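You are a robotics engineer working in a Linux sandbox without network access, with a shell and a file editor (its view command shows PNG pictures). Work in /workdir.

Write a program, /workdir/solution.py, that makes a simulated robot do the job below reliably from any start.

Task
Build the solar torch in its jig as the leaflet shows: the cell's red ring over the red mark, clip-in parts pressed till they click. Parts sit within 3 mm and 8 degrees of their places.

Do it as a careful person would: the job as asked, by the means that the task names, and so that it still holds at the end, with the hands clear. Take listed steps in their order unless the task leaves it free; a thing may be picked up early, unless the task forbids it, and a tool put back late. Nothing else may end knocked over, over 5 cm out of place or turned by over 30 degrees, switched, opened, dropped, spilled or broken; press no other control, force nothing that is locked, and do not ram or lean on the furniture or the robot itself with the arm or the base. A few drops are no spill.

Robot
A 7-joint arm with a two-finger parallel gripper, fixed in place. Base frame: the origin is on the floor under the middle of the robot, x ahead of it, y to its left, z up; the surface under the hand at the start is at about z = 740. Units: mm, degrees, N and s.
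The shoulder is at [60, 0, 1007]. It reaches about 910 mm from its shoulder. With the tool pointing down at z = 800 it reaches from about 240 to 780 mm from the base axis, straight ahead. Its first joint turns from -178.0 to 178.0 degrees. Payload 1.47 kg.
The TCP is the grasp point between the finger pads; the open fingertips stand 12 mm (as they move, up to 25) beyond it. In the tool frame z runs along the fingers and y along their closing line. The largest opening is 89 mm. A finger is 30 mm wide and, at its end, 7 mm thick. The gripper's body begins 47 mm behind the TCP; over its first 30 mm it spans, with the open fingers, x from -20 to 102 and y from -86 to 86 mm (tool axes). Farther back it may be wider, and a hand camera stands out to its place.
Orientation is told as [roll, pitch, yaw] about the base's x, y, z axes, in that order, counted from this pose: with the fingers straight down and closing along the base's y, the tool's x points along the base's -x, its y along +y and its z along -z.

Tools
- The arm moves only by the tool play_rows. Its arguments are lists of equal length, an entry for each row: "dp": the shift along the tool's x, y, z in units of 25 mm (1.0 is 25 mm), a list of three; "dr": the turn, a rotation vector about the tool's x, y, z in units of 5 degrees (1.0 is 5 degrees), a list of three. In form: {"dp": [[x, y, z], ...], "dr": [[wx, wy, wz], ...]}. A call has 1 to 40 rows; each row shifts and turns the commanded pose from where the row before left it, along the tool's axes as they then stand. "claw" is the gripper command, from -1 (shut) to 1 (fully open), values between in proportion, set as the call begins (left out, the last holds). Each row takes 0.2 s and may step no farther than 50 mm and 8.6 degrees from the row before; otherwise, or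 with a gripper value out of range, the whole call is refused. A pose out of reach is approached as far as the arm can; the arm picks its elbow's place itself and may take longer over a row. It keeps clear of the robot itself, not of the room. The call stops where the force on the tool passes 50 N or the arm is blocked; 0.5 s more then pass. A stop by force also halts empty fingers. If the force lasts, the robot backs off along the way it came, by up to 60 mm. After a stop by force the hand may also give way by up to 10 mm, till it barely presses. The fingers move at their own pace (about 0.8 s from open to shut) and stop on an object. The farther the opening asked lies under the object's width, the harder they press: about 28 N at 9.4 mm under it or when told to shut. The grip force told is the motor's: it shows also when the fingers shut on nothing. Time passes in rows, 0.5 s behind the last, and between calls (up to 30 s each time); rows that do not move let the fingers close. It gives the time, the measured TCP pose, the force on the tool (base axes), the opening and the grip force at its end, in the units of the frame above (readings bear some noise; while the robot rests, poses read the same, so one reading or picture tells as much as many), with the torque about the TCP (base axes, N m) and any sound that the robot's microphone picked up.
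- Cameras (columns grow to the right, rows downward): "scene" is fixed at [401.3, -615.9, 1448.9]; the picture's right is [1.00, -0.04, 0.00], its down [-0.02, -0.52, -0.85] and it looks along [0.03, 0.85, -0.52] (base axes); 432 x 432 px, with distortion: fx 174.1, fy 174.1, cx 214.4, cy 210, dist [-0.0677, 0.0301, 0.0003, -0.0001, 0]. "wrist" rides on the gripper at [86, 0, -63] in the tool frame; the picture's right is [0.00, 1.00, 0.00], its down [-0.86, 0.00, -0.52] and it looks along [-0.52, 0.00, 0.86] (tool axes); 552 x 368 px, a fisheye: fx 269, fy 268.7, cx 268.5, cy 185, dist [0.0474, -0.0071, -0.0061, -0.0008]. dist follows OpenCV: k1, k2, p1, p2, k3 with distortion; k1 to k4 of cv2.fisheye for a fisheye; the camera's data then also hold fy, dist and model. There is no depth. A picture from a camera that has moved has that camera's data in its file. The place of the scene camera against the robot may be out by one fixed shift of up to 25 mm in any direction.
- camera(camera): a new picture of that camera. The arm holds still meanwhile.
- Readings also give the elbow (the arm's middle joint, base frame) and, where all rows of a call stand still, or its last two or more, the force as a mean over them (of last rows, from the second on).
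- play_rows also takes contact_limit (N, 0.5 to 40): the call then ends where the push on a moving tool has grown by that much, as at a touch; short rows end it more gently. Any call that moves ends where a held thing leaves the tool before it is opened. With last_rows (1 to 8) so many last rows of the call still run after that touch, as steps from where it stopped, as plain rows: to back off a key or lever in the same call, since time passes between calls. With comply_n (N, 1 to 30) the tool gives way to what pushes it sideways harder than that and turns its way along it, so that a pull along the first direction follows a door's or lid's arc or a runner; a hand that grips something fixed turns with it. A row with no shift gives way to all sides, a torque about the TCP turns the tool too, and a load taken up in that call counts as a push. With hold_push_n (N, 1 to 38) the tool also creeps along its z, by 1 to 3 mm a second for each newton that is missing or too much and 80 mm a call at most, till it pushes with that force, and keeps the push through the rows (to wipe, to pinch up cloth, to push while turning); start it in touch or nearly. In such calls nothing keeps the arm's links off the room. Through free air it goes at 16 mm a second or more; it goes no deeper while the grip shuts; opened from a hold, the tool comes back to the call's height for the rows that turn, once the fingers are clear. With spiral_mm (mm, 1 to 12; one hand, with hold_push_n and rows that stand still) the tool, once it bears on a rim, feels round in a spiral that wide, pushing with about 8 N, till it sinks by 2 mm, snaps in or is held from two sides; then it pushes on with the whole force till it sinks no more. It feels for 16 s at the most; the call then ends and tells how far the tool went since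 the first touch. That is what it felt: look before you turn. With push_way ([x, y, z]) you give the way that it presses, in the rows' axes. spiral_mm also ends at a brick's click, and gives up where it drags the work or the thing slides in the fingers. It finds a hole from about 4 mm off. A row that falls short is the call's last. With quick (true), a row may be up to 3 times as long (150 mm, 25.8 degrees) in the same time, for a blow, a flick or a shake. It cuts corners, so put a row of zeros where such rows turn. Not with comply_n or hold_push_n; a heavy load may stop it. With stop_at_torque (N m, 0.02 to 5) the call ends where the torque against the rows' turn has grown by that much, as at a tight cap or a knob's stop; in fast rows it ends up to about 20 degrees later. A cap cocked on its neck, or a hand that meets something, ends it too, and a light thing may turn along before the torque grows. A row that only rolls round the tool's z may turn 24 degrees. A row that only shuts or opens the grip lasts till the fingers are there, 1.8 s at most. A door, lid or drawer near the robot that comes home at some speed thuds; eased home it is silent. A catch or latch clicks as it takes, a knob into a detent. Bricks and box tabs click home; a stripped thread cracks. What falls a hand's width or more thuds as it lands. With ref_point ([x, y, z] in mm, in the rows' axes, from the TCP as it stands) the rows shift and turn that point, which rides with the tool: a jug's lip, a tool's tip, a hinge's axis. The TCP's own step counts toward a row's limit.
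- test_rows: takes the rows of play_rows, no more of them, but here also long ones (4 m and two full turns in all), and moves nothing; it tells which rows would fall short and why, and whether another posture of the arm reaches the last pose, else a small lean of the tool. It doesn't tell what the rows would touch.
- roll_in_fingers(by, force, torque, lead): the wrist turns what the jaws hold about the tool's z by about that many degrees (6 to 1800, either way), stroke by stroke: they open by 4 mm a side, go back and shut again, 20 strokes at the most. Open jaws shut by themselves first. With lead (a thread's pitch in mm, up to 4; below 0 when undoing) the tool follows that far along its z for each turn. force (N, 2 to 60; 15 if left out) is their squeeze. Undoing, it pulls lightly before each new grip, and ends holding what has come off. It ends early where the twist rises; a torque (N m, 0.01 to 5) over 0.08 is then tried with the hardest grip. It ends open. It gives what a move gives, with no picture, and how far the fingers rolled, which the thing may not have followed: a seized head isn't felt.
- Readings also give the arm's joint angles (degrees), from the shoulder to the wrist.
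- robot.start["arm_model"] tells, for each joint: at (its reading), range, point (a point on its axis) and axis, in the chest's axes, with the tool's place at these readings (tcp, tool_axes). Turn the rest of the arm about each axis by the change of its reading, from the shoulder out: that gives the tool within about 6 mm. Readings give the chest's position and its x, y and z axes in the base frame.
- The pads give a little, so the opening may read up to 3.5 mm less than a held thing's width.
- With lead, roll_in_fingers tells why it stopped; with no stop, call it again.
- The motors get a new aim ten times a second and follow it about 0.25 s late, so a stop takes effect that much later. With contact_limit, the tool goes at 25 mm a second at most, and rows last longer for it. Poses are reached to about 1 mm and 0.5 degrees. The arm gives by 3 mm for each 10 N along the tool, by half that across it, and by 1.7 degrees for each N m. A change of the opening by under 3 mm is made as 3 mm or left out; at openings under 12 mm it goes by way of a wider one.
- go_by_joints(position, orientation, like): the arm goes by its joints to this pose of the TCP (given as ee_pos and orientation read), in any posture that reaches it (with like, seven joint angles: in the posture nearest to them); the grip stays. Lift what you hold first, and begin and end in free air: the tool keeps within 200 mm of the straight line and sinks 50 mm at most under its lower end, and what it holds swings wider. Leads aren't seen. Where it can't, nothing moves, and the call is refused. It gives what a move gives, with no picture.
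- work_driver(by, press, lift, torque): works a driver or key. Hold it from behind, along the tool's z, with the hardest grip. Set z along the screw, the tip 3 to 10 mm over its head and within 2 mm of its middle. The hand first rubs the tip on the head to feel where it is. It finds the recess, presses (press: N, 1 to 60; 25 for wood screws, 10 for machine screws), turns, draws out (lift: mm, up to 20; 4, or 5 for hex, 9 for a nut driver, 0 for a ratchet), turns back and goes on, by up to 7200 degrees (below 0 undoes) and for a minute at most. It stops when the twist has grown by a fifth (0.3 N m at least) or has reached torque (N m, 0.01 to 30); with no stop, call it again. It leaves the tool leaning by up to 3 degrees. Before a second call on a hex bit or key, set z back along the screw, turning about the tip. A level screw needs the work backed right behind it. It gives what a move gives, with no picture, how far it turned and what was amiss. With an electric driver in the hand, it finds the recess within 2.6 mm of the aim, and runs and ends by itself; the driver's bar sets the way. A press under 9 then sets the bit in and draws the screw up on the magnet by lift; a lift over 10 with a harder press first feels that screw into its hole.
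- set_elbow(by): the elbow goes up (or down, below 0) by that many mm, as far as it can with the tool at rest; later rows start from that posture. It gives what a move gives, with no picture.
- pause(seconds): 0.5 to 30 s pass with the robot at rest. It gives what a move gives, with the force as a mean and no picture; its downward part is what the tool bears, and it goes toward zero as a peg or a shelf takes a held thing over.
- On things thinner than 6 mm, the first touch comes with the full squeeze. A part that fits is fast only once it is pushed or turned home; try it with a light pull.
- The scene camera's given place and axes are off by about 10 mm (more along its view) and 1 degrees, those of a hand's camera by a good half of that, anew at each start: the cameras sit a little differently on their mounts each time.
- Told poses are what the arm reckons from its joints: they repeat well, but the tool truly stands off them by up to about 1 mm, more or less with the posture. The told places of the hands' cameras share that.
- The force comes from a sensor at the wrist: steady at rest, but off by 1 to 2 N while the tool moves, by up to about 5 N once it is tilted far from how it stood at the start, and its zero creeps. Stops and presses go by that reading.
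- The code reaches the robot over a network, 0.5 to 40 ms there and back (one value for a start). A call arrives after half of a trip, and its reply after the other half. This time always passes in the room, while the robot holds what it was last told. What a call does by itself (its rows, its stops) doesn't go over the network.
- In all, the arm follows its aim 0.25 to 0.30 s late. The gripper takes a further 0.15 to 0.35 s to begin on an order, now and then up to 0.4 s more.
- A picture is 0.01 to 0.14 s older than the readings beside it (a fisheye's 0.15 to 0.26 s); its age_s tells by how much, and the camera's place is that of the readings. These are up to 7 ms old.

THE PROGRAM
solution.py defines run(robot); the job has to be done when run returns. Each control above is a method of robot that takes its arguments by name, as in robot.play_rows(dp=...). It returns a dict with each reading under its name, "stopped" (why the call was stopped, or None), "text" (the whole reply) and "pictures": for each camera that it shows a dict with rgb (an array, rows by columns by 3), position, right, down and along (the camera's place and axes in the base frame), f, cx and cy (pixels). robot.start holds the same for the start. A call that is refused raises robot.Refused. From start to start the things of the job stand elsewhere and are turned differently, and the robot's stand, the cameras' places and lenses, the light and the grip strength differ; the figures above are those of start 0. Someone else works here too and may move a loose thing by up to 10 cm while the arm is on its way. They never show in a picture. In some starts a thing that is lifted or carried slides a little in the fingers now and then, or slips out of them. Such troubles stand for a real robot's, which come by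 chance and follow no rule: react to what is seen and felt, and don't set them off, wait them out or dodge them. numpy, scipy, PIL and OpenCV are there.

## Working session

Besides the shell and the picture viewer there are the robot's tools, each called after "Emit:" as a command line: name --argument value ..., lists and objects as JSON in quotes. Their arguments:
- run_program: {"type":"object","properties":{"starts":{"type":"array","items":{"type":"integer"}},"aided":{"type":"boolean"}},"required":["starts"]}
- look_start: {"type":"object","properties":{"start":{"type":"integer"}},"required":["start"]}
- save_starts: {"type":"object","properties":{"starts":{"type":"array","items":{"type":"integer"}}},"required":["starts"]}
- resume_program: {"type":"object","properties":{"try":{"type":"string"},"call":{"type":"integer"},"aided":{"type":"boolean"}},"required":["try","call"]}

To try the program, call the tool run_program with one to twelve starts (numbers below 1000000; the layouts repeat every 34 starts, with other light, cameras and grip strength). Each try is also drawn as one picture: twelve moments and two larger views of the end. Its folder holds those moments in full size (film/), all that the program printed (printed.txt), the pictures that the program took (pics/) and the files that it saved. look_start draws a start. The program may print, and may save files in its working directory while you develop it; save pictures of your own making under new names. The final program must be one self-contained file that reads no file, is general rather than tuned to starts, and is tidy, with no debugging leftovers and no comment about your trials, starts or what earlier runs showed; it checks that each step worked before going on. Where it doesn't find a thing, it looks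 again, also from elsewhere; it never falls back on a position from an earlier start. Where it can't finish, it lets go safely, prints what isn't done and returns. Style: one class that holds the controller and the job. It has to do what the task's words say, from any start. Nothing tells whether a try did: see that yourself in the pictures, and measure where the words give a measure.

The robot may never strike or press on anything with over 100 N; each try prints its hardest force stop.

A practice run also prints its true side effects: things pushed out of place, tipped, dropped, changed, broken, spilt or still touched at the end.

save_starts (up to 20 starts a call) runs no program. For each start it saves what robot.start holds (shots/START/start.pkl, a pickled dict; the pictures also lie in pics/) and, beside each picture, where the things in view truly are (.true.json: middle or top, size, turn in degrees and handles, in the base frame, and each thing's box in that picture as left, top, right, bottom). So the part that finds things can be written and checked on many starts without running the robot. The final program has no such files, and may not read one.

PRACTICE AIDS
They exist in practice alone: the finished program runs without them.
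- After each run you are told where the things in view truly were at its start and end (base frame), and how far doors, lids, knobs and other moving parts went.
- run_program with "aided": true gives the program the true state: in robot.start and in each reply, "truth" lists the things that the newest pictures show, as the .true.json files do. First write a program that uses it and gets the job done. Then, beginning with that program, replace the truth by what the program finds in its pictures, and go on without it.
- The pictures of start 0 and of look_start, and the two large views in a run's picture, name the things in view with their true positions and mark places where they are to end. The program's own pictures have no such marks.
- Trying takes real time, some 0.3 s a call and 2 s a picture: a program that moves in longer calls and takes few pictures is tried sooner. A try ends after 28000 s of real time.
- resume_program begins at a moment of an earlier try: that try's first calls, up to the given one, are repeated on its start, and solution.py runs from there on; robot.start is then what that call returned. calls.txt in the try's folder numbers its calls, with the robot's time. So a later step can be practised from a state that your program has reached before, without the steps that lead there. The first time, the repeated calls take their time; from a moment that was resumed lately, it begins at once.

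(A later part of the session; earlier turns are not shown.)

```bash
cd /workdir && sed -n 100,232p src/b_shapes.py
```

```text
        heights = points @ bodies.planes[:, :3].T + bodies.planes[:, 3]
        return np.maximum.reduceat(heights, bodies.firsts, 1).min()
    return min(nearest(fixed, apply(frame, moving.points)), nearest(moving, apply(inverse(frame), fixed.points)))


def lowest(bodies, frame):
    return min(apply(frame, body.corners)[:, 2].min() for body in bodies)


def depth_in(body, points):
    """How deep points lie in a body (below zero outside)."""
    return -(points @ body.planes[:, :3].T + body.planes[:, 3]).max(-1)


def hidden_by(body, points, eye):
    """Whether a body stands between the eye and points."""
    height = points @ body.planes[:, :3].T + body.planes[:, 3] + 0.1
    climb = body.planes[:, :3] @ eye + body.planes[:, 3] + 0.1 - height
    share = -height / np.where(np.abs(climb) < 1e-9, 1e-9, climb)
    return (np.where(climb < 0, share, 0).max(1).clip(0) < np.where(climb >= 0, share, 1).min(1).clip(max=1))


def visible_edges(figure, frame, view, others):
    """The lines and the bodies' edges of a figure that show in a view."""
    eye = apply(inverse(frame), view.pose[:3, 3])
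    found = [(part, None) for part in figure.lines]
    for body in figure.solids:
        if body.look is None:
            continue
        sight = unit(eye - body.points)
        left, right = (sight * body.left).sum(1), (sight * body.right).sum(1)
        sharp = (body.left * body.right).sum(1) < 0.8
        crease = body.creases & sharp & (left > 0.08) & (right > 0.08)
        for keep, look in ((left * right < 0, body.look), (crease, "any")):
            found.append((SimpleNamespace(points=body.points[keep], tangents=body.tangents[keep], look=look,
                                          outward=unit(body.left + body.right)[keep], kind="step"), body))
    groups = {}
    for part, owner in found:
        keep = np.ones(len(part.points), bool)
        for body in figure.solids:
            if body is not owner:
                keep &= ~hidden_by(body, part.points, eye)
                if owner is not None:
                    keep &= depth_in(body, part.points) < -0.1
        groups.setdefault((part.look, part.kind), []).append(
            np.hstack([part.points, part.tangents, part.outward])[keep])
    for (look, kind), rows in groups.items():
        rows = np.vstack(rows)
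        for other, place in others:
            local = apply(inverse(place) @ frame, rows[:, :3])
            other_eye = apply(inverse(place), view.pose[:3, 3])
            rows = rows[~np.any([hidden_by(body, local, other_eye) for body in other.bulk], 0)]
        if len(rows):
            yield rows, look, kind


def trace_edges(figure, frame, view, reach, others=()):
    """Looks for a figure's edges within reach (pixels) of where they should show.

    Returns a row for each point: its place on the figure, the pixel found, the normal and a weight.
    """
    result = [np.zeros((0, 8))]
    offsets = np.arange(-reach - 3, reach + 3.01, 0.5)
    for rows, look, kind in visible_edges(figure, frame, view, others):
        points = rows[:, :3]
        at = pixels(view, apply(frame, points))
        tangent = pixels(view, apply(frame, points + 0.2 * rows[:, 3:6])) - at
        along = unit(tangent)
        normal = along[:, ::-1] * [1, -1]
        out = pixels(view, apply(frame, points + 0.2 * rows[:, 6:])) - at
        normal *= np.where((normal * out).sum(1) < 0, -1, 1)[:, None]
        keep = (sample(view.lit, at) > 0.99) & (np.linalg.norm(tangent, axis=1) > 0.04)
        if not keep.any():
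            continue
        points, at, along, normal = points[keep], at[keep], along[keep], normal[keep]
        comb = at[:, None] + offsets[None, :, None] * normal[:, None]
        profile = sum(sample(cue(view, look), comb + k * along[:, None]) for k in (-1, 0, 1)) / 3
        if kind == "ridge":
            response = -12 * gaussian_filter1d(profile, 3.0, 1, order=2, mode="nearest", truncate=5)
        else:
            response = -2 * gaussian_filter1d(profile, 1.5, 1, order=1, mode="nearest")
            if look == "any":
                response = np.sqrt((response ** 2).mean(2))
        middle, before, after = response[:, 6:-6], response[:, 5:-7], response[:, 7:-5]
        peaks = np.where((middle >= before) & (middle > after), middle.clip(0), 0)
        best = (np.sqrt(peaks) * np.exp(-0.5 * (offsets[6:-6] / reach) ** 2)).argmax(1)
        index = np.arange(len(best)), best
        bend = np.minimum(before[index] - 2 * middle[index] + after[index], -1e-6)
        found = offsets[6:-6][best] + (0.25 * (before[index] - after[index]) / bend).clip(-0.5, 0.5)
        weight = ((peaks[index] - 2.0) / 6.0).clip(0, 1)
        result.append(np.column_stack([points, at + found[:, None] * normal, normal, weight]))
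    return np.vstack(result)


def unknown(view, things):
    """Per pixel: whether it shows neither a known thing nor the edge of a known plate."""
    known = np.zeros(view.clear.shape, np.uint8)
    for figure, frame in things:
        for body in figure.bulk:
            edges = pixels(view, apply(frame, body.points)).clip(-999, 999).astype(np.int32)
            if np.ptp(body.corners[:, 1]) > 70 > np.ptp(body.corners[:, 2]):
                for at in edges:
                    cv2.circle(known, at.tolist(), 1, 1, -1)
                continue
            for x in np.arange(body.corners[:, 0].min(), body.corners[:, 0].max(), 60):     # long edges show bent
                cv2.fillConvexPoly(known, cv2.convexHull(edges[np.abs(body.points[:, 0] - x - 30) < 34]), 1)
    return view.clear * (1 - cv2.dilate(known, np.ones((7, 7))))


def unexplained(view, things):
    """The edges in a picture that no known thing accounts for, as cosine and sine of their doubled angle."""
    level = np.log(cv2.GaussianBlur(view.rgb[..., 0] + view.rgb[..., 1], (0, 0), 0.8) + 60)
    gx, gy = (cv2.Sobel(level, -1, *order) / 8 for order in ((1, 0), (0, 1)))
    weight = unknown(view, things) / (gx * gx + gy * gy + 0.035 ** 2)
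    return np.dstack([gx * gx - gy * gy, 2 * gx * gy]) * weight[..., None]


def in_frames(points, centres, turns):
    """The same points in each of many frames."""
    return centres[:, None] + points @ turns.transpose(0, 2, 1)


def evolve(rate, images, centres, turns, levers, count):
    """Breeds the best of many middles and turns, on ever sharper images, and returns them as frames."""
    random = np.random.default_rng(0)
    for blur, spread, keep, cell in ((3.5, 2.5, 1000, 3), (2.5, 2.0, 600, 3), (2.0, 1.3, 400, 3), (1.5, 0.8, 200, 4),
                                     (1.0, 0.5, 100, 4), (1.0, 0, count, 6)):
        order = np.argsort(-rate([cv2.GaussianBlur(image, (0, 0), blur) for image in images], centres, turns))
        niche = np.round(np.hstack([centres, levers[1] * turns[:, :, 0]]) / cell)[order]
        best = np.repeat(order[np.sort(np.unique(niche, axis=0, return_index=True)[1])[:keep]], 12)
        jitter = (np.arange(len(best)) % 12 > 0)[:, None] * random.normal(0, spread, (2, len(best), 3))
        centres, turns = centres[best] + jitter[0], turns[best] @ Rotation.from_rotvec(jitter[1] / levers).as_matrix()
    return [pose(centre, rotation=rotation) for centre, rotation in zip(centres[::12], turns[::12])]
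```

```bash
cd /workdir && cat src/d_ctrl.py
```

```text
class Trouble(Exception):
    """A step that can't be finished."""


class Miss(Trouble):
    """Something went wrong that may be put right by trying again."""


class TorchBuilder:
    """Moves the arm, finds the parts and puts the torch together."""

    def __init__(self, robot):
        self.robot = robot
        self.mount = CAMERA.copy()
        self.table = 740.0
        self.opening = OPEN
        self.zero = np.zeros(3)
        self.snaps = 0
        self.where = {}
        self.taken, self.astray, self.done, self.failed = set(), set(), [], []
        self.holding = None
        self.vacant = []
        self.read(robot.start)
        self.aim = self.tool.copy()

    # ------------------------------------------------------------------------------- the arm

    def note(self, *words):
        pass

    def read(self, reply):
        self.reply = reply
        attitude = Rotation.from_euler("xyz", reply["orientation"], degrees=True).as_matrix()
        self.tool = pose(reply["ee_pos"], rotation=attitude @ DOWN)
        self.gap = reply["finger_gap"]
        self.snaps += any(sound in str(reply.get("heard")) for sound in ("snap", "click"))
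        self.force = np.array(reply.get("mean force", reply["force"]), float)
        return reply

    def rows(self, path):
        steps = [inverse(a) @ b for a, b in zip([self.aim] + path, path)]
        return {"dp": [(step[:3, 3] / 25).tolist() for step in steps],
                "dr": [(turn_vector(step[:3, :3]) / 5).tolist() for step in steps]}

    def play(self, path, rest=0, **options):
        """Takes the tool through a list of poses, a row each, and then rests for some rows."""
        path = list(path)
        path += [path[-1] if path else self.aim] * rest
        for first in range(0, len(path), 40):
            chunk = path[first:first + 40]
            reply = self.read(self.robot.play_rows(**self.rows(chunk), **options))
            if reply["stopped"] or "out of reach" in reply["text"]:
                self.aim = self.tool.copy()
                return False
            self.aim = chunk[-1].copy()
        return True

    def path_to(self, goal, step=40.0, start=None):
        """Rows along a straight line; the hand turns the way round that its last joint allows."""
        start, goal = self.aim if start is None else within_reach(start), within_reach(goal)
        (yaw, lean), (goal_yaw, goal_lean) = yaw_and_lean(start), yaw_and_lean(goal)
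        way = goal[:3, 3] - start[:3, 3]
        swing = wrap(goal_yaw - yaw)
        if abs(swing) > 25:
            bearing = wrap(azimuth(goal[:3, 3]) - azimuth(start[:3, 3]))
            swing += 360 * round((bearing - wrist_angle(goal) + wrist_angle(start) - swing) / 360)
        angle = abs(swing) + np.linalg.norm(goal_lean - lean)
        count = int(max(1, np.ceil(np.linalg.norm(way) / step), np.ceil(angle / 8)))
        shares = np.arange(1, count + 1) / count
        return [pose(start[:3, 3] + way * s,
                     rotation=turn(lean + (goal_lean - lean) * s) @ turn([0, 0, yaw + swing * s]) @ DOWN)
                for s in shares]

    def run_through(self, path):
        """Moves through free air and comes to rest."""
        if not self.play(path, 3):
            raise Miss(str(self.reply["stopped"] or "a pose is out of reach"))
        self.aim = self.tool.copy()

    def move(self, goal, step=40.0):
        self.run_through(self.path_to(goal, step))

    def passes(self, path):
        """Whether the hand keeps clear of the leaflet at these poses."""
        if "leaflet" not in self.where:
            return True
        leaflet = gather([(LEAFLET.bulk, self.where["leaflet"])])
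        hand_bodies = gather([(gripper(self.opening), pose())])
        return all(distance(leaflet, hand_bodies, step) > 8 for step in path)

    def travel(self, goal, step=40.0):
        """Goes to a pose at a height that clears everything on the bench."""
        height, held = CLEAR_HEIGHT, self.holding
        for rung in self.path_to(goal, step) if held is not None else ():
            height = max(height, TALLEST + rung[2, 3] - lowest(PARTS[held.name].figure.bulk, rung @ held.frame))
        for level in self.table + height + np.array([0, 40, 80, 120, 160]):
            start, end = (shift(z=max(0, level - frame[2, 3])) @ frame for frame in (self.aim, goal))
            path = self.path_to(end, step, start)
            if self.passes(path[:-1]):
                break
        self.run_through(self.path_to(start, 20) + path + self.path_to(goal, 20, end))

    def align(self, goal, tolerance=0.3, tries=5):
        """Corrects the tool's pose till it reads as asked; a small detour frees the sticking joints."""
        goal = within_reach(goal)
        for count in range(tries):
            miss = inverse(goal) @ self.tool
            errors = *miss[:2, 3], miss[2, 3] / 2, *turn_vector(miss[:3, :3])
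            if np.abs(errors).max() < tolerance * (1 + 0.15 * count):
                break
            detour = goal @ pose((1.2, 1.2, -2.0), 0.8)
            self.run_through(self.path_to(detour) + [detour, goal])

    def feel(self, goal, limit=3.0, step=1.0):
        """Goes slowly to a pose; tells whether something was met on the way."""
        met = not self.play(self.path_to(goal, step), 2, contact_limit=limit)
        if met:
            self.play([], 3)
        else:
            self.aim = self.tool.copy()
        return met

    def touch(self, goal):
        """Comes down with shut fingers onto what is expected at a pose; tells how much higher it was met."""
        goal = easier(goal)
        self.set_gap(0)
        self.travel(shift(z=20) @ goal)
        self.align(shift(z=20) @ goal, 0.5, 3)
        self.zero = self.force.copy()
        self.feel(shift(z=-4) @ goal)
        return self.tool[2, 3] - goal[2, 3]

    def press(self, limit):
        """Presses straight down, harder and harder, till something snaps; then takes the load off.

        Returns how far the tool has sunk.
        """
        start, spot, snaps = self.aim, self.tool[:3, 3], self.snaps
        for force in np.arange(6, limit + 1, 5):
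            done = self.snaps > snaps
            step = (spot - self.tool[:3, 3]) * [1, 1, 0] - (force - self.load()) * (SAG * UP + DRIFT * outward(spot))
            if not self.play(self.path_to(shift(*step) @ self.aim, 1.5), 2) or done:
                break
        height = self.tool[2, 3] + 0.03 * self.load()
        self.move(shift(z=height + 0.5 - spot[2]) @ start, 2)
        return spot[2] - height

    def load(self):
        """The force with which the tool presses along its fingers."""
        return float((self.zero - self.force) @ self.tool[:3, 2])

    def swing_to(self, goal):
        """Goes by the joints to an upright pose, in the posture with the elbow up."""
        like = [azimuth(goal[:3, 3]), 0, 0, 100, 0, 80, wrist_angle(goal)]
        try:
            self.read(self.robot.go_by_joints(position=goal[:3, 3].tolist(), like=like,
                                              orientation=[0.0, 0.0, yaw_and_lean(goal)[0]]))
            self.aim = self.tool.copy()
        except self.robot.Refused:
            self.move(goal)

    def mind_elbow(self):
        """Brings the elbow back up, high over the jig, if it has wandered to one side."""
        if abs(self.reply["joint angles"][2]) > 30:
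            goal = self.jig @ hand((0, -20, 200), -90)
            self.travel(goal)
            self.swing_to(goal)

    def set_gap(self, gap):
        if gap != self.opening:
            self.opening = gap
            self.play([], 1, claw=float(np.clip(2 * gap / OPEN - 1, -1, 1)))

    # ---------------------------------------------------------------------------- the camera

    def look(self):
        """A picture of the wrist camera; the arm has to be at rest."""
        picture = self.robot.camera(camera="wrist")["pictures"]["wrist"]
        return self.wrist_view(picture, self.tool[:3, 3], self.gap)

    def wrist_view(self, picture, position, gap):
        view = self.plain_view(picture)
        view.tool = pose(position, rotation=view.pose[:3, :3] @ CAMERA[:3, :3].T)
        view.pose = view.tool @ self.mount
        view.gap = gap
        view.hand = fingers(gap, 1.5)
        view.lit[np.linalg.norm(np.dstack(np.meshgrid(*map(np.arange, view.lit.shape[::-1]))) - view.centre,
                                axis=2) > 1.05 * view.focal[0]] = 0
        view.clear = view.lit.copy()
        for body in fingers(gap, 5.0).solids:
            outline = cv2.convexHull(pixels(view, apply(view.tool, body.corners)).astype(np.int32))
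            cv2.fillConvexPoly(view.clear, outline, 0.0)
        return view

    @staticmethod
    def plain_view(picture):
        rgb = np.asarray(picture["rgb"], np.float32)
        axes = np.array([picture["right"], picture["down"], picture["along"]], float).T
        lit = np.zeros(rgb.shape[:2], np.float32)
        lit[5:-5, 5:-5] = 1
        return SimpleNamespace(rgb=rgb, lit=lit, clear=lit, cues={}, covers={},
                               dist=picture.get("dist", (0, 0, 0, 0)),
                               pose=pose(picture["position"], rotation=Rotation.from_matrix(axes).as_matrix()),
                               focal=np.array([picture["f"], picture.get("fy", picture["f"])]),
                               centre=np.array([picture["cx"], picture["cy"]]),
                               fisheye=picture.get("model") == "fisheye")

    def fit(self, views, targets, reaches=(6, 4, 2.5, 2), others=(), calibrate=False):
        """Moves figures till their edges match the pictures.

        A target has a figure, a frame and a slack: how far it may shift along and turn about a gauge's axes.
        A held target's frame counts from the tool. With calibrate, the camera's mount is fitted too.
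        Each target gets its new frame and a score: the share of its edges that were found.
        """
        slack = np.concatenate([t.slack for t in targets] + [np.array([8, 8, 8, 1.5, 1.5, 1.5]) * calibrate])
        free = np.flatnonzero(slack)
        starts, mount = [t.frame for t in targets], self.mount

        def frames(state):
            moves = [pose(part[:3], rotation=turn(part[3:])) for part in state.reshape(-1, 6)]
            moved = [t.gauge @ move @ inverse(t.gauge) @ start for t, move, start in zip(targets, moves, starts)]
            return moved, mount @ moves[-1]

        def misses(state, traces):
            placed, camera = frames(state)
            out = []
            for k, view, trace in traces:
                relative = inverse(camera if targets[k].held else view.tool @ camera) @ placed[k]
                out.append(((project(view, apply(relative, trace[:, :3])) - trace[:, 3:5]) * trace[:, 5:7]).sum(1))
            return np.concatenate(out)

        state = np.zeros(len(slack))
        for reach in reaches:
            placed, camera = frames(state)
            traces = []
            for view in views:
                view.pose = view.tool @ camera
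                for k, target in enumerate(targets):
                    frame = view.tool @ placed[k] if target.held else placed[k]
                    traces.append((k, view, trace_edges(target.figure, frame, view, reach,
                                                        [*others, (view.hand, view.tool)])))
            weight = np.concatenate([trace[:, 7] for _, _, trace in traces])
            for scale in (reach / 2, reach / 3, reach / 4):
                miss = misses(state, traces)
                slope = np.column_stack([(misses(state + 0.01 * np.eye(len(state))[i], traces) - miss) / 0.01
                                         for i in free])
                trust = 0.25 * weight / (1 + (miss / scale) ** 2) ** 2
                prior = 1 / slack[free] ** 2
                state[free] -= np.linalg.solve(slope.T @ (slope * trust[:, None]) + np.diag(prior),
                                               slope.T @ (trust * miss) + prior * state[free])
        placed, self.mount = frames(state)
        matched = weight * (np.abs(misses(state, traces)) < 0.9)
        owner = np.concatenate([np.full(len(trace), k) for k, _, trace in traces])
        points = np.vstack([trace[:, :3] for _, _, trace in traces])
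        for view in views:
            view.pose = view.tool @ self.mount
        for k, target in enumerate(targets):
            target.frame = placed[k]
            target.points, target.matched = points[owner == k], matched[owner == k]
            target.score = target.share = target.matched.sum() / max(20, len(target.matched))
            target.per_view = np.split(target.matched, np.cumsum([len(t) for j, _, t in traces if j == k])[:-1])
        return targets[0]

    @staticmethod
    def target(figure, frame, slack, gauge=None, held=False):
        gauge = pose(frame[:3, 3]) if gauge is None else gauge
        return SimpleNamespace(figure=figure, frame=frame, slack=np.array(slack, float), gauge=gauge, held=held)
```

```bash
cd /workdir && cat src/e_survey.py
```

```text
    # ------------------------------------------------------------------------------ the survey

    def things(self, *left_out):
        return [(FIGURES[name], frame) for name, frame in self.where.items() if name not in left_out]

    def plan(self, views, images, centre, height, extent, step=2.0):
        """A map from above, merged from an image for each of several views."""
        frame = centre @ shift(z=self.table + height - centre[2, 3])
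        ranges = (-extent[0], extent[0]), (-extent[1], extent[1])
        maps = [plan_view(view, image, frame, *ranges, step) for view, image in zip(views, images)]
        return sum(part * seen for part, seen in maps) / (sum(seen for _, seen in maps) + 1e-3)

    def match(self, views, images, outline, centre, height, extent, angles, count=1):
        """The best places for an outline round a centre: the score and the frame on the bench of each."""
        matches = best_matches(self.plan(views, images, centre, height, extent), outline, angles, count, 2.0)
        corner = centre @ shift(-extent[0], -extent[1], self.table - centre[2, 3])
        return [(score, corner @ pose((2.0 * column, 2.0 * row, 0), angle)) for score, column, row, angle in matches]

    def camera_over(self, point, height, yaw, pitch=0.0, ahead=0.0):
        """The tool's pose with the camera this high over the bench and a point this far ahead of it."""
        goal = hand((0, 0, 0), yaw, pitch)
        eye = np.array([*point[:2], self.table + height]) - ahead * turn([0, 0, yaw])[:, 0]
        goal[:3, 3] = eye - goal[:3, :3] @ CAMERA[:3, 3]
        return goal

    def bench_bearing(self):
        """The direction in which the bench lies, from the pictures of the start."""
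        pictures = self.robot.start["pictures"]
        views = [self.plain_view(pictures["scene"]), self.wrist_view(pictures["wrist"], self.tool[:3, 3], self.gap)]
        bench = self.plan(views, [cover(view, "bench") for view in views], pose(), 0, (700, 700), 10.0)
        xs, ys = np.meshgrid(np.arange(-700, 700, 10.0), np.arange(-700, 700, 10.0))
        weight = bench * (np.abs(np.hypot(xs, ys) - 550) < 150)
        return float(np.degrees(np.arctan2((weight * ys).sum(), (weight * xs).sum())))

    def spot_jig(self, views, centre):
        (score, frame), = self.match(views, [cover(view, "grey") for view in views], rectangle(107, 39), centre, 8,
                                     (300, 400), range(0, 180, 3))
        if score < 0.7:
            return None
        plate = self.fit(views[-1:], [self.target(JIG_PLATE, frame, (10, 10, 8, 0, 0, 5))], (8, 5, 3))
        fits = [self.fit(views[-1:], [self.target(JIG, plate.frame @ pose(yaw=yaw), (3, 3, 3, 0, 0, 1))], (2, 2))
                for yaw in (0, 180)]
        best = max(fits, key=lambda fit: fit.score)
        return best.frame if plate.score > 0.4 and best.score > 0.3 else None

    def find_jig(self):
        """Sweeps the bench from above till the jig shows."""
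        bearing = self.bench_bearing()
        for count, offset in enumerate((0, 18, -18, 36, -36, 54, -54)):
            centre = pose(yaw=bearing + offset) @ shift(x=600)
            goal = self.camera_over(centre[:3, 3], 320, bearing + offset + 180, 18, -20)
            if count == 0:
                self.swing_to(hand(goal[:3, 3], bearing + 180))
            self.move(goal)
            found = self.spot_jig([self.look()], centre)
            if found is not None and np.linalg.norm(found[:2, 3] - centre[:2, 3]) < 220:
                self.jig = found @ shift(z=self.table - found[2, 3])
                return
        raise Trouble("the jig was not found")

    def calibrate(self):
        """Looks at the jig from all round, fits the camera's mount and the jig's place, and returns the pictures."""
        middle, views = self.jig[:3, 3], []
        first = heading(self.jig)
        if wrap(first - azimuth(middle)) < 0:
            first += 180
        for yaw, pitch, height, ahead in ((-45, 0, 190, 60), (0, 28, 200, 0), (0, 0, 150, 85), (90, 0, 150, 55),
                                          (90, 28, 200, 0), (180, 0, 150, 85), (180, 28, 200, 0), (225, 0, 190, 60)):
            self.move(self.camera_over(middle, height, first + yaw, pitch, ahead))
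            views.append(self.look())
        plate = self.target(JIG_PLATE, self.jig, (20, 20, 0, 0, 0, 5))
        self.fit(views, [plate], (30, 22, 14, 8, 4), calibrate=True)
        jig = self.fit(views, [self.target(JIG, plate.frame, (5, 5, 3, 0, 0, 2))], (4, 3, 2, 2), calibrate=True)
        if jig.score < 0.35:
            raise Trouble("the camera could not be set up on the jig")
        self.jig, self.table, self.torch = jig.frame, jig.frame[2, 3], jig.frame @ shift(-0.8, 0, 40)
        return views

    def feel_height(self):
        """Touches the jig's plate with the fingertips and corrects the heights that the camera gave."""
        error = self.touch(self.jig @ hand((-25, 0, 8 + tip_depth(0)), 180))
        if abs(error) > 3:
            self.survey()
            raise Miss("something lies on the jig")
        lift = shift(z=error)
        self.mount, self.jig, self.table = inverse(lift) @ self.mount, lift @ self.jig, self.table + error
        self.where, self.torch = {name: lift @ frame for name, frame in self.where.items()}, lift @ self.torch
        self.note("height", round(error, 2))

    def overview(self, y=0):
        """Three pictures from above that cover the kit, or the strip of the bench that lies so far behind the jig."""
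        spots = [apply(self.jig, (x, y, 0)) for x in (-190, 0, 190)]
        if np.linalg.norm(spots[0] - self.tool[:3, 3]) > np.linalg.norm(spots[2] - self.tool[:3, 3]):
            spots.reverse()
        self.set_gap(OPEN)
        views = []
        for spot in spots:
            self.travel(self.camera_over(spot, 300, heading(self.jig) - 90, 18, 105))
            views.append(self.look())
        return views

    def survey(self, closer=()):
        """Finds the holder, the leaflet and the parts that are still loose, and maps what else is on the bench."""
        views = self.overview()
        self.where["jig"] = self.jig
        self.spot_holder(views)
        edge = self.where["holder"] @ shift(y=120)
        (_, frame), = self.match(views, [cover(view, "other") for view in views], rectangle(210, 12),
                                 pose(edge[:3, 3], heading(self.jig)), 0, (340, 66), range(-9, 10))
        self.where["leaflet"] = frame @ shift(y=-14)
        loose = [name for name in ("yellow shell", "green shell", "push button", "reflector") if name not in self.done]
        self.where = {name: frame for name, frame in self.where.items() if name not in loose}
        for name in loose:
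            fits = self.spot(name, views + list(closer) * (name in ROUND), self.jig, BENCH)
            if fits:
                self.where[name] = fits[0].frame
        self.map_bench(views)
        return views

    def spot_holder(self, views):
        (score, frame), = self.match(views, [cover(view, "grey") for view in views], rectangle(120, 45),
                                     self.jig @ shift(y=160), 14, (280, 160), range(-24, 25, 3))
        holder = self.fit(views, [self.target(HOLDER, frame, (8, 8, 0, 0, 0, 4))], (8, 5, 3, 2))
        if score < 0.6 or holder.score < 0.3:
            raise Trouble("the parts holder was not found")
        self.where["holder"] = holder.frame
        for name, spec in PARTS.items():
            if spec.home is not None and name not in self.taken:
                self.where[name] = holder.frame @ spec.home

    def map_bench(self, views):
        """Notes where the bench is bare, and where things stand that are no part of the job."""
        xs, ys = np.meshgrid(np.arange(-400, 400, 4.0), np.arange(-260, 260, 4.0))
        self.cells = apply(self.jig, np.dstack([xs, ys, 0 * xs]))
        maps = [[plan_view(view, image, self.jig, (-400, 400), (-260, 260), 4.0)[0]
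                 for image in (cover(view, "bench") * view.clear, unknown(view, self.things()))] for view in views]
        self.bare = cv2.medianBlur((np.max([bench for bench, _ in maps], 0) > 0.5).astype(np.uint8), 3)
        strange = (1 - self.bare) * (np.max([new for _, new in maps], 0) > 0.5)
        for figure, frame in self.things():
            local = apply(inverse(frame), self.cells)
            for body in figure.bulk:
                low, high = body.corners.min(0)[:2] - 14, body.corners.max(0)[:2] + 14
                strange[((local[..., :2] > low) & (local[..., :2] < high)).all(2)] = 0
        strange = cv2.morphologyEx(strange, cv2.MORPH_OPEN, np.ones((4, 4))) * (ys > -120)
        outline = self.cells[(strange - cv2.erode(strange, np.ones((3, 3)))) > 0]
        self.clutter = np.vstack([outline + UP * height for height in (5, 20, 38)])

    # --------------------------------------------------------------------------- finding a part

    def evidence(self, name, views):
        """For each picture, an image of what speaks for a part: its colour, or else edges that nothing explains."""
        colours = PARTS[name].colours
        if not colours:
            return [unexplained(view, self.things(name)) for view in views]
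        alike = [(FIGURES[other], frame) for other, frame in self.where.items() if other != name and (
            other == "leaflet" or other in PARTS and colours[0] in PARTS[other].colours and other not in self.done)]
        return [tint(view, colours) * unknown(view, alike) * (0.6 + 0.4 * unknown(view, self.things(name)))
                for view in views]

    def spot(self, name, views, centre, extent):
        """The fits of a part at the places where it may lie in these pictures, the likeliest first."""
        spec, fields = PARTS[name], self.evidence(name, views)
        images = fields if spec.colours else [np.linalg.norm(field, axis=2) for field in fields]
        angles = [0] if name in ROUND else range(0, 180, 4)
        blobs = [(score * self.belonging(name, frame), frame)
                 for score, frame in self.match(views, images, spec.outline, centre, 14, extent, angles, 24)]
        fits = []
        for score, frame in sorted(blobs, key=lambda blob: -blob[0])[:5]:
            near = best_views(views, frame[:3, 3] + 14 * UP)
            if score >= 0.05 and len(near) > (name in self.astray):
                close = [views[k] for k in near]
                fit = self.best_fit(name, close, self.guesses(name, close, [fields[k] for k in near], frame))
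                fit.rank = score ** 0.25 * fit.score * self.belonging(name, fit.frame)
                fits.append(fit)
        return sorted((fit for fit in fits if fit.rank > 0.1), key=lambda fit: -fit.rank)

    def guesses(self, name, views, fields, blob):
        """Rough frames of a part that shows as a blob on the map of the bench."""
        spec, astray = PARTS[name], name in self.astray
        corners = np.vstack([body.corners for body in spec.figure.bulk])
        if not spec.colours:
            start = scatter(corners, blob[:3, 3], 50 if astray else 18, 50, 0)
            return search_circles(views, fields, spec.circles, start)
        flips = (0, 180) if "shell" in name else (0, 90) if name == "switch board" else (0,)
        frames = [blob @ pose((x, 0, self.support(blob[:3, 3])), yaw) @ spec.rest for yaw in flips for x in (-7, 0, 7)]
        if not astray:
            return frames
        points = self.insides(name)
        start = scatter(corners, blob[:3, 3], 60, 15 if "shell" in name else 50, 35)
        middle, found = shift(z=points[:, 2].mean()), search_filled(views, fields, points, start)
        if "shell" in name:
            found += [along_axis((frame @ middle)[:3, 3], frame[:3, 0]) @ inverse(middle) for frame in found]
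        frames += [frame @ pose(yaw=yaw) for frame in found for yaw in flips]
        return frames + [frame @ middle @ rolled(180) @ inverse(middle) for frame in frames if spec.under]

    @staticmethod
    def insides(name):
        return inner_points(PARTS[name].figure.bulk[:1 + ("shell" in name)])

    def best_fit(self, name, views, guesses):
        """The best fit from several rough places, shaken a little so that it settles on the right edges."""
        best = max((self.refine(name, views, guess) for guess in guesses), key=lambda fit: fit.score)
        if name == "reflector" or name in self.astray:
            for nudge in NUDGES[2 * ("shell" not in name):]:
                best = max(best, self.refine(name, views, best.frame @ nudge), key=lambda fit: fit.score)
        return best

    def belonging(self, name, frame):
        """From 0 to 1: how likely a thing at this place is the part and not a like one of a neighbouring kit."""
        x, y, _ = apply(inverse(self.jig), frame[:3, 3])
        shares = (1, 0.1, 0) if name == "lens" else (1, 0.3, 0) if name in ROUND else (1, 0.8, 0.5)
        return 1.0 if y < -120 else np.interp(abs(x), (262, 290, 360), shares) * (y < 260)

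    def support(self, point):
        """The height over the bench of the plate or pocket that lies under a point."""
        for name, middle, half, top in FLOORS:
            if (np.abs(apply(inverse(self.where[name]), point)[:2] - middle) < half).all():
                return top
        return 0

    def refine(self, name, views, frame, free=True):
        """Fits a part to the pictures from a rough place; one that has gone astray may lie in any way."""
        spec, astray, overturned = PARTS[name], name in self.astray, frame[2, 2] < 0
        figure = spec.under if overturned and spec.under else spec.figure
        screens = [(FIGURES[other], self.where[other]) for other in ("jig", "holder", "green shell", "yellow shell")
                   if other in self.where and other not in self.done and not ("shell" in name and "shell" in other)]
        if name == "reflector":
            target = self.target(figure, frame, (3, 3, 3, 0, 8, 8), frame)
        elif free and astray and len(views) > 1:
            target = self.target(figure, frame, (4, 4, 4, 8 * (name not in SPINNING), 6, 4), frame)
        else:
            rise = 3 * (name in ROUND and len(views) > 1)
            target = self.target(figure, frame, (5, 5, rise, 0, 0, 4 * (name not in ROUND)))
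        fit = self.fit(views, [target], (7, 4, 2.5, 2)[name == "reflector":], screens)
        if name in SPINNING:
            fit.frame = along_axis(fit.frame[:3, 3], fit.frame[:3, 0])
        corners = apply(fit.frame, np.vstack([body.corners for body in figure.bulk]))
        foot, highest = corners[corners[:, 2].argmin()], 60 if astray else 20
        height = foot[2] - self.table - self.support(foot)
        fit.score *= np.interp(height, (-10, -4, highest, highest + 15), (0, 1, 1, 0))
        if spec.mark and figure is spec.figure and (astray and len(views) > 1 or name == "reflector"):
            telling = fit.matched[depth_in(spec.mark, fit.points) > 0]
            fit.score *= min(1, (telling.sum() + 1) / (len(telling) + 4) / 0.4)
        if astray and spec.colours:
            colours = [tint(view, [spec.colours[-int(overturned)]] if spec.under else spec.colours) for view in views]
            share = np.mean(sorted(filled(views, colours, apply(fit.frame, self.insides(name))))[-2:])
            fit.score = np.sqrt(share) * fit.score ** (1 if figure is spec.under else 0.5)
        if any(np.linalg.norm((fit.frame - frame)[:3, 3]) < 12 for frame in self.vacant):
            fit.score = 0.0
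        return fit

    @staticmethod
    def ring_ahead(views, frame):
        """Whether a cell's red ring lies on the side to which the x of its frame points."""
        half = np.vstack([hoop(x, 6, None, count=8).points for x in range(10, 32, 2)])
        ahead, behind = (sum(filled(views, [cover(view, "orange") for view in views], apply(frame, half * way)))
                         for way in (1, -1))
        return ahead > behind

    def settled(self, name, views, fit):
        """The final frame of a fit: level where the part seems to lie flat, and turned the right way round."""
        frame, rest = fit.frame, PARTS[name].rest
        if name in self.astray and name != "reflector":
            if name == "solar panel" and frame[2, 2] < 0:
                rest = shift(z=3) @ rolled(180)
            lying = frame @ inverse(rest)
            level = pose((*lying[:2, 3], self.table + self.support(lying[:3, 3])), heading(lying)) @ rest
            if lying[2, 2] > np.cos(np.radians(12)) and abs(level[2, 3] - frame[2, 3]) < 2:
                flat = self.refine(name, views, level, free=False)
                frame = flat.frame if flat.score > 0.93 * fit.score else frame
        if name == "cell":
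            return frame if self.ring_ahead(views, frame) else frame @ pose(yaw=180)
        if name in ("switch board", "solar panel") and frame[:3, 0] @ self.torch[:3, 0] < 0:
            return frame @ pose(yaw=180)
        return frame

    def view_of(self, point, yaw, ahead):
        """A picture from the upright hand with a point this far ahead of the camera."""
        for height in (183, 220, 260, 300):
            goal = self.camera_over(point, height, yaw, 0, ahead)
            if abs(wrist_angle(goal)) > 160:
                goal = self.camera_over(point, height, yaw + 180, 0, ahead)
            if self.passes([goal]):
                break
        self.travel(goal)
        return self.look()

    def close_views(self, name, frame):
        if name == "reflector" or name in self.astray:
            yaws = heading(self.jig) - 90 + np.array([-115, 0, 115]) * np.copysign(1, wrist_angle(self.tool))
            return [self.view_of(apply(frame, (-8 * (name == "reflector"), 0, 0)), yaw, 80) for yaw in yaws]
        if name == "push button":
            yaws = heading(self.jig) - 90 + np.array([-90, 90]) * np.copysign(1, wrist_angle(self.tool))
            return [self.view_of(frame[:3, 3], yaw, 60) for yaw in yaws]
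        ahead = {"lens": 90, "green shell": 70, "yellow shell": 70}.get(name, 40)
        return [self.view_of(frame[:3, 3], heading(frame) + self.side(name), ahead)]

    @staticmethod
    def side(name):
        """The hand's yaw against a part: the camera stands over the torch's head, but over its body for the lens."""
        return 0 if name == "lens" else 180

    def identify(self, name, views, lead):
        """The best fit of a part at a rough place or round about it."""
        spec, guesses = PARTS[name], [lead]
        if name in self.astray:
            nests = [shift(z=z) @ self.torch @ spec.seat for z in (0, 4, 8)]
            nests += [self.where["holder"] @ spec.home] if spec.home is not None else []
            guesses += [nest for nest in nests if np.linalg.norm((nest - lead)[:2, 3]) < 60]
        fits = [self.best_fit(name, views, guesses)]
        if name in self.astray or fits[0].score < PARTS[name].sure + 0.2 * (len(views) > 2):
            fits += self.spot(name, views, pose(lead[:3, 3]), (150, 150))[:1]
        for fit in fits:
            fit.score *= self.belonging(name, fit.frame) ** 0.25
        return max(fits, key=lambda fit: fit.score)

    def find(self, name):
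        """A part's exact frame. It looks where the part was last seen, then round about, then over the whole bench."""
        leads = [self.where[name]] if name in self.where else []
        sweeps = [self.survey, partial(self.overview, -130), partial(self.overview, 60)]
        self.set_gap(OPEN)
        self.mind_elbow()
        for _ in range(16):
            if not leads:
                if not sweeps:
                    break
                self.astray.add(name)
                leads = [fit.frame for fit in self.spot(name, sweeps.pop(0)(), self.jig, BENCH)[:3]]
                leads.append(self.torch @ PARTS[name].seat)
            lead = leads.pop(0)
            views = self.close_views(name, lead)
            best = self.identify(name, views, lead)
            swung = len(views) == 1 and abs(heading(inverse(lead) @ best.frame)) > 25
            self.note("looked", name, round(best.score, 2), sh(inverse(self.jig) @ best.frame))
            if swung or np.linalg.norm((best.frame - lead)[:2, 3]) > 25:
                if best.score > 0.7 * PARTS[name].sure:
                    leads.insert(0, best.frame)
            elif best.score >= PARTS[name].sure:
                self.where[name] = self.settled(name, views, best)
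                return self.where[name]
        raise Trouble(f"the {name} was not found")
```

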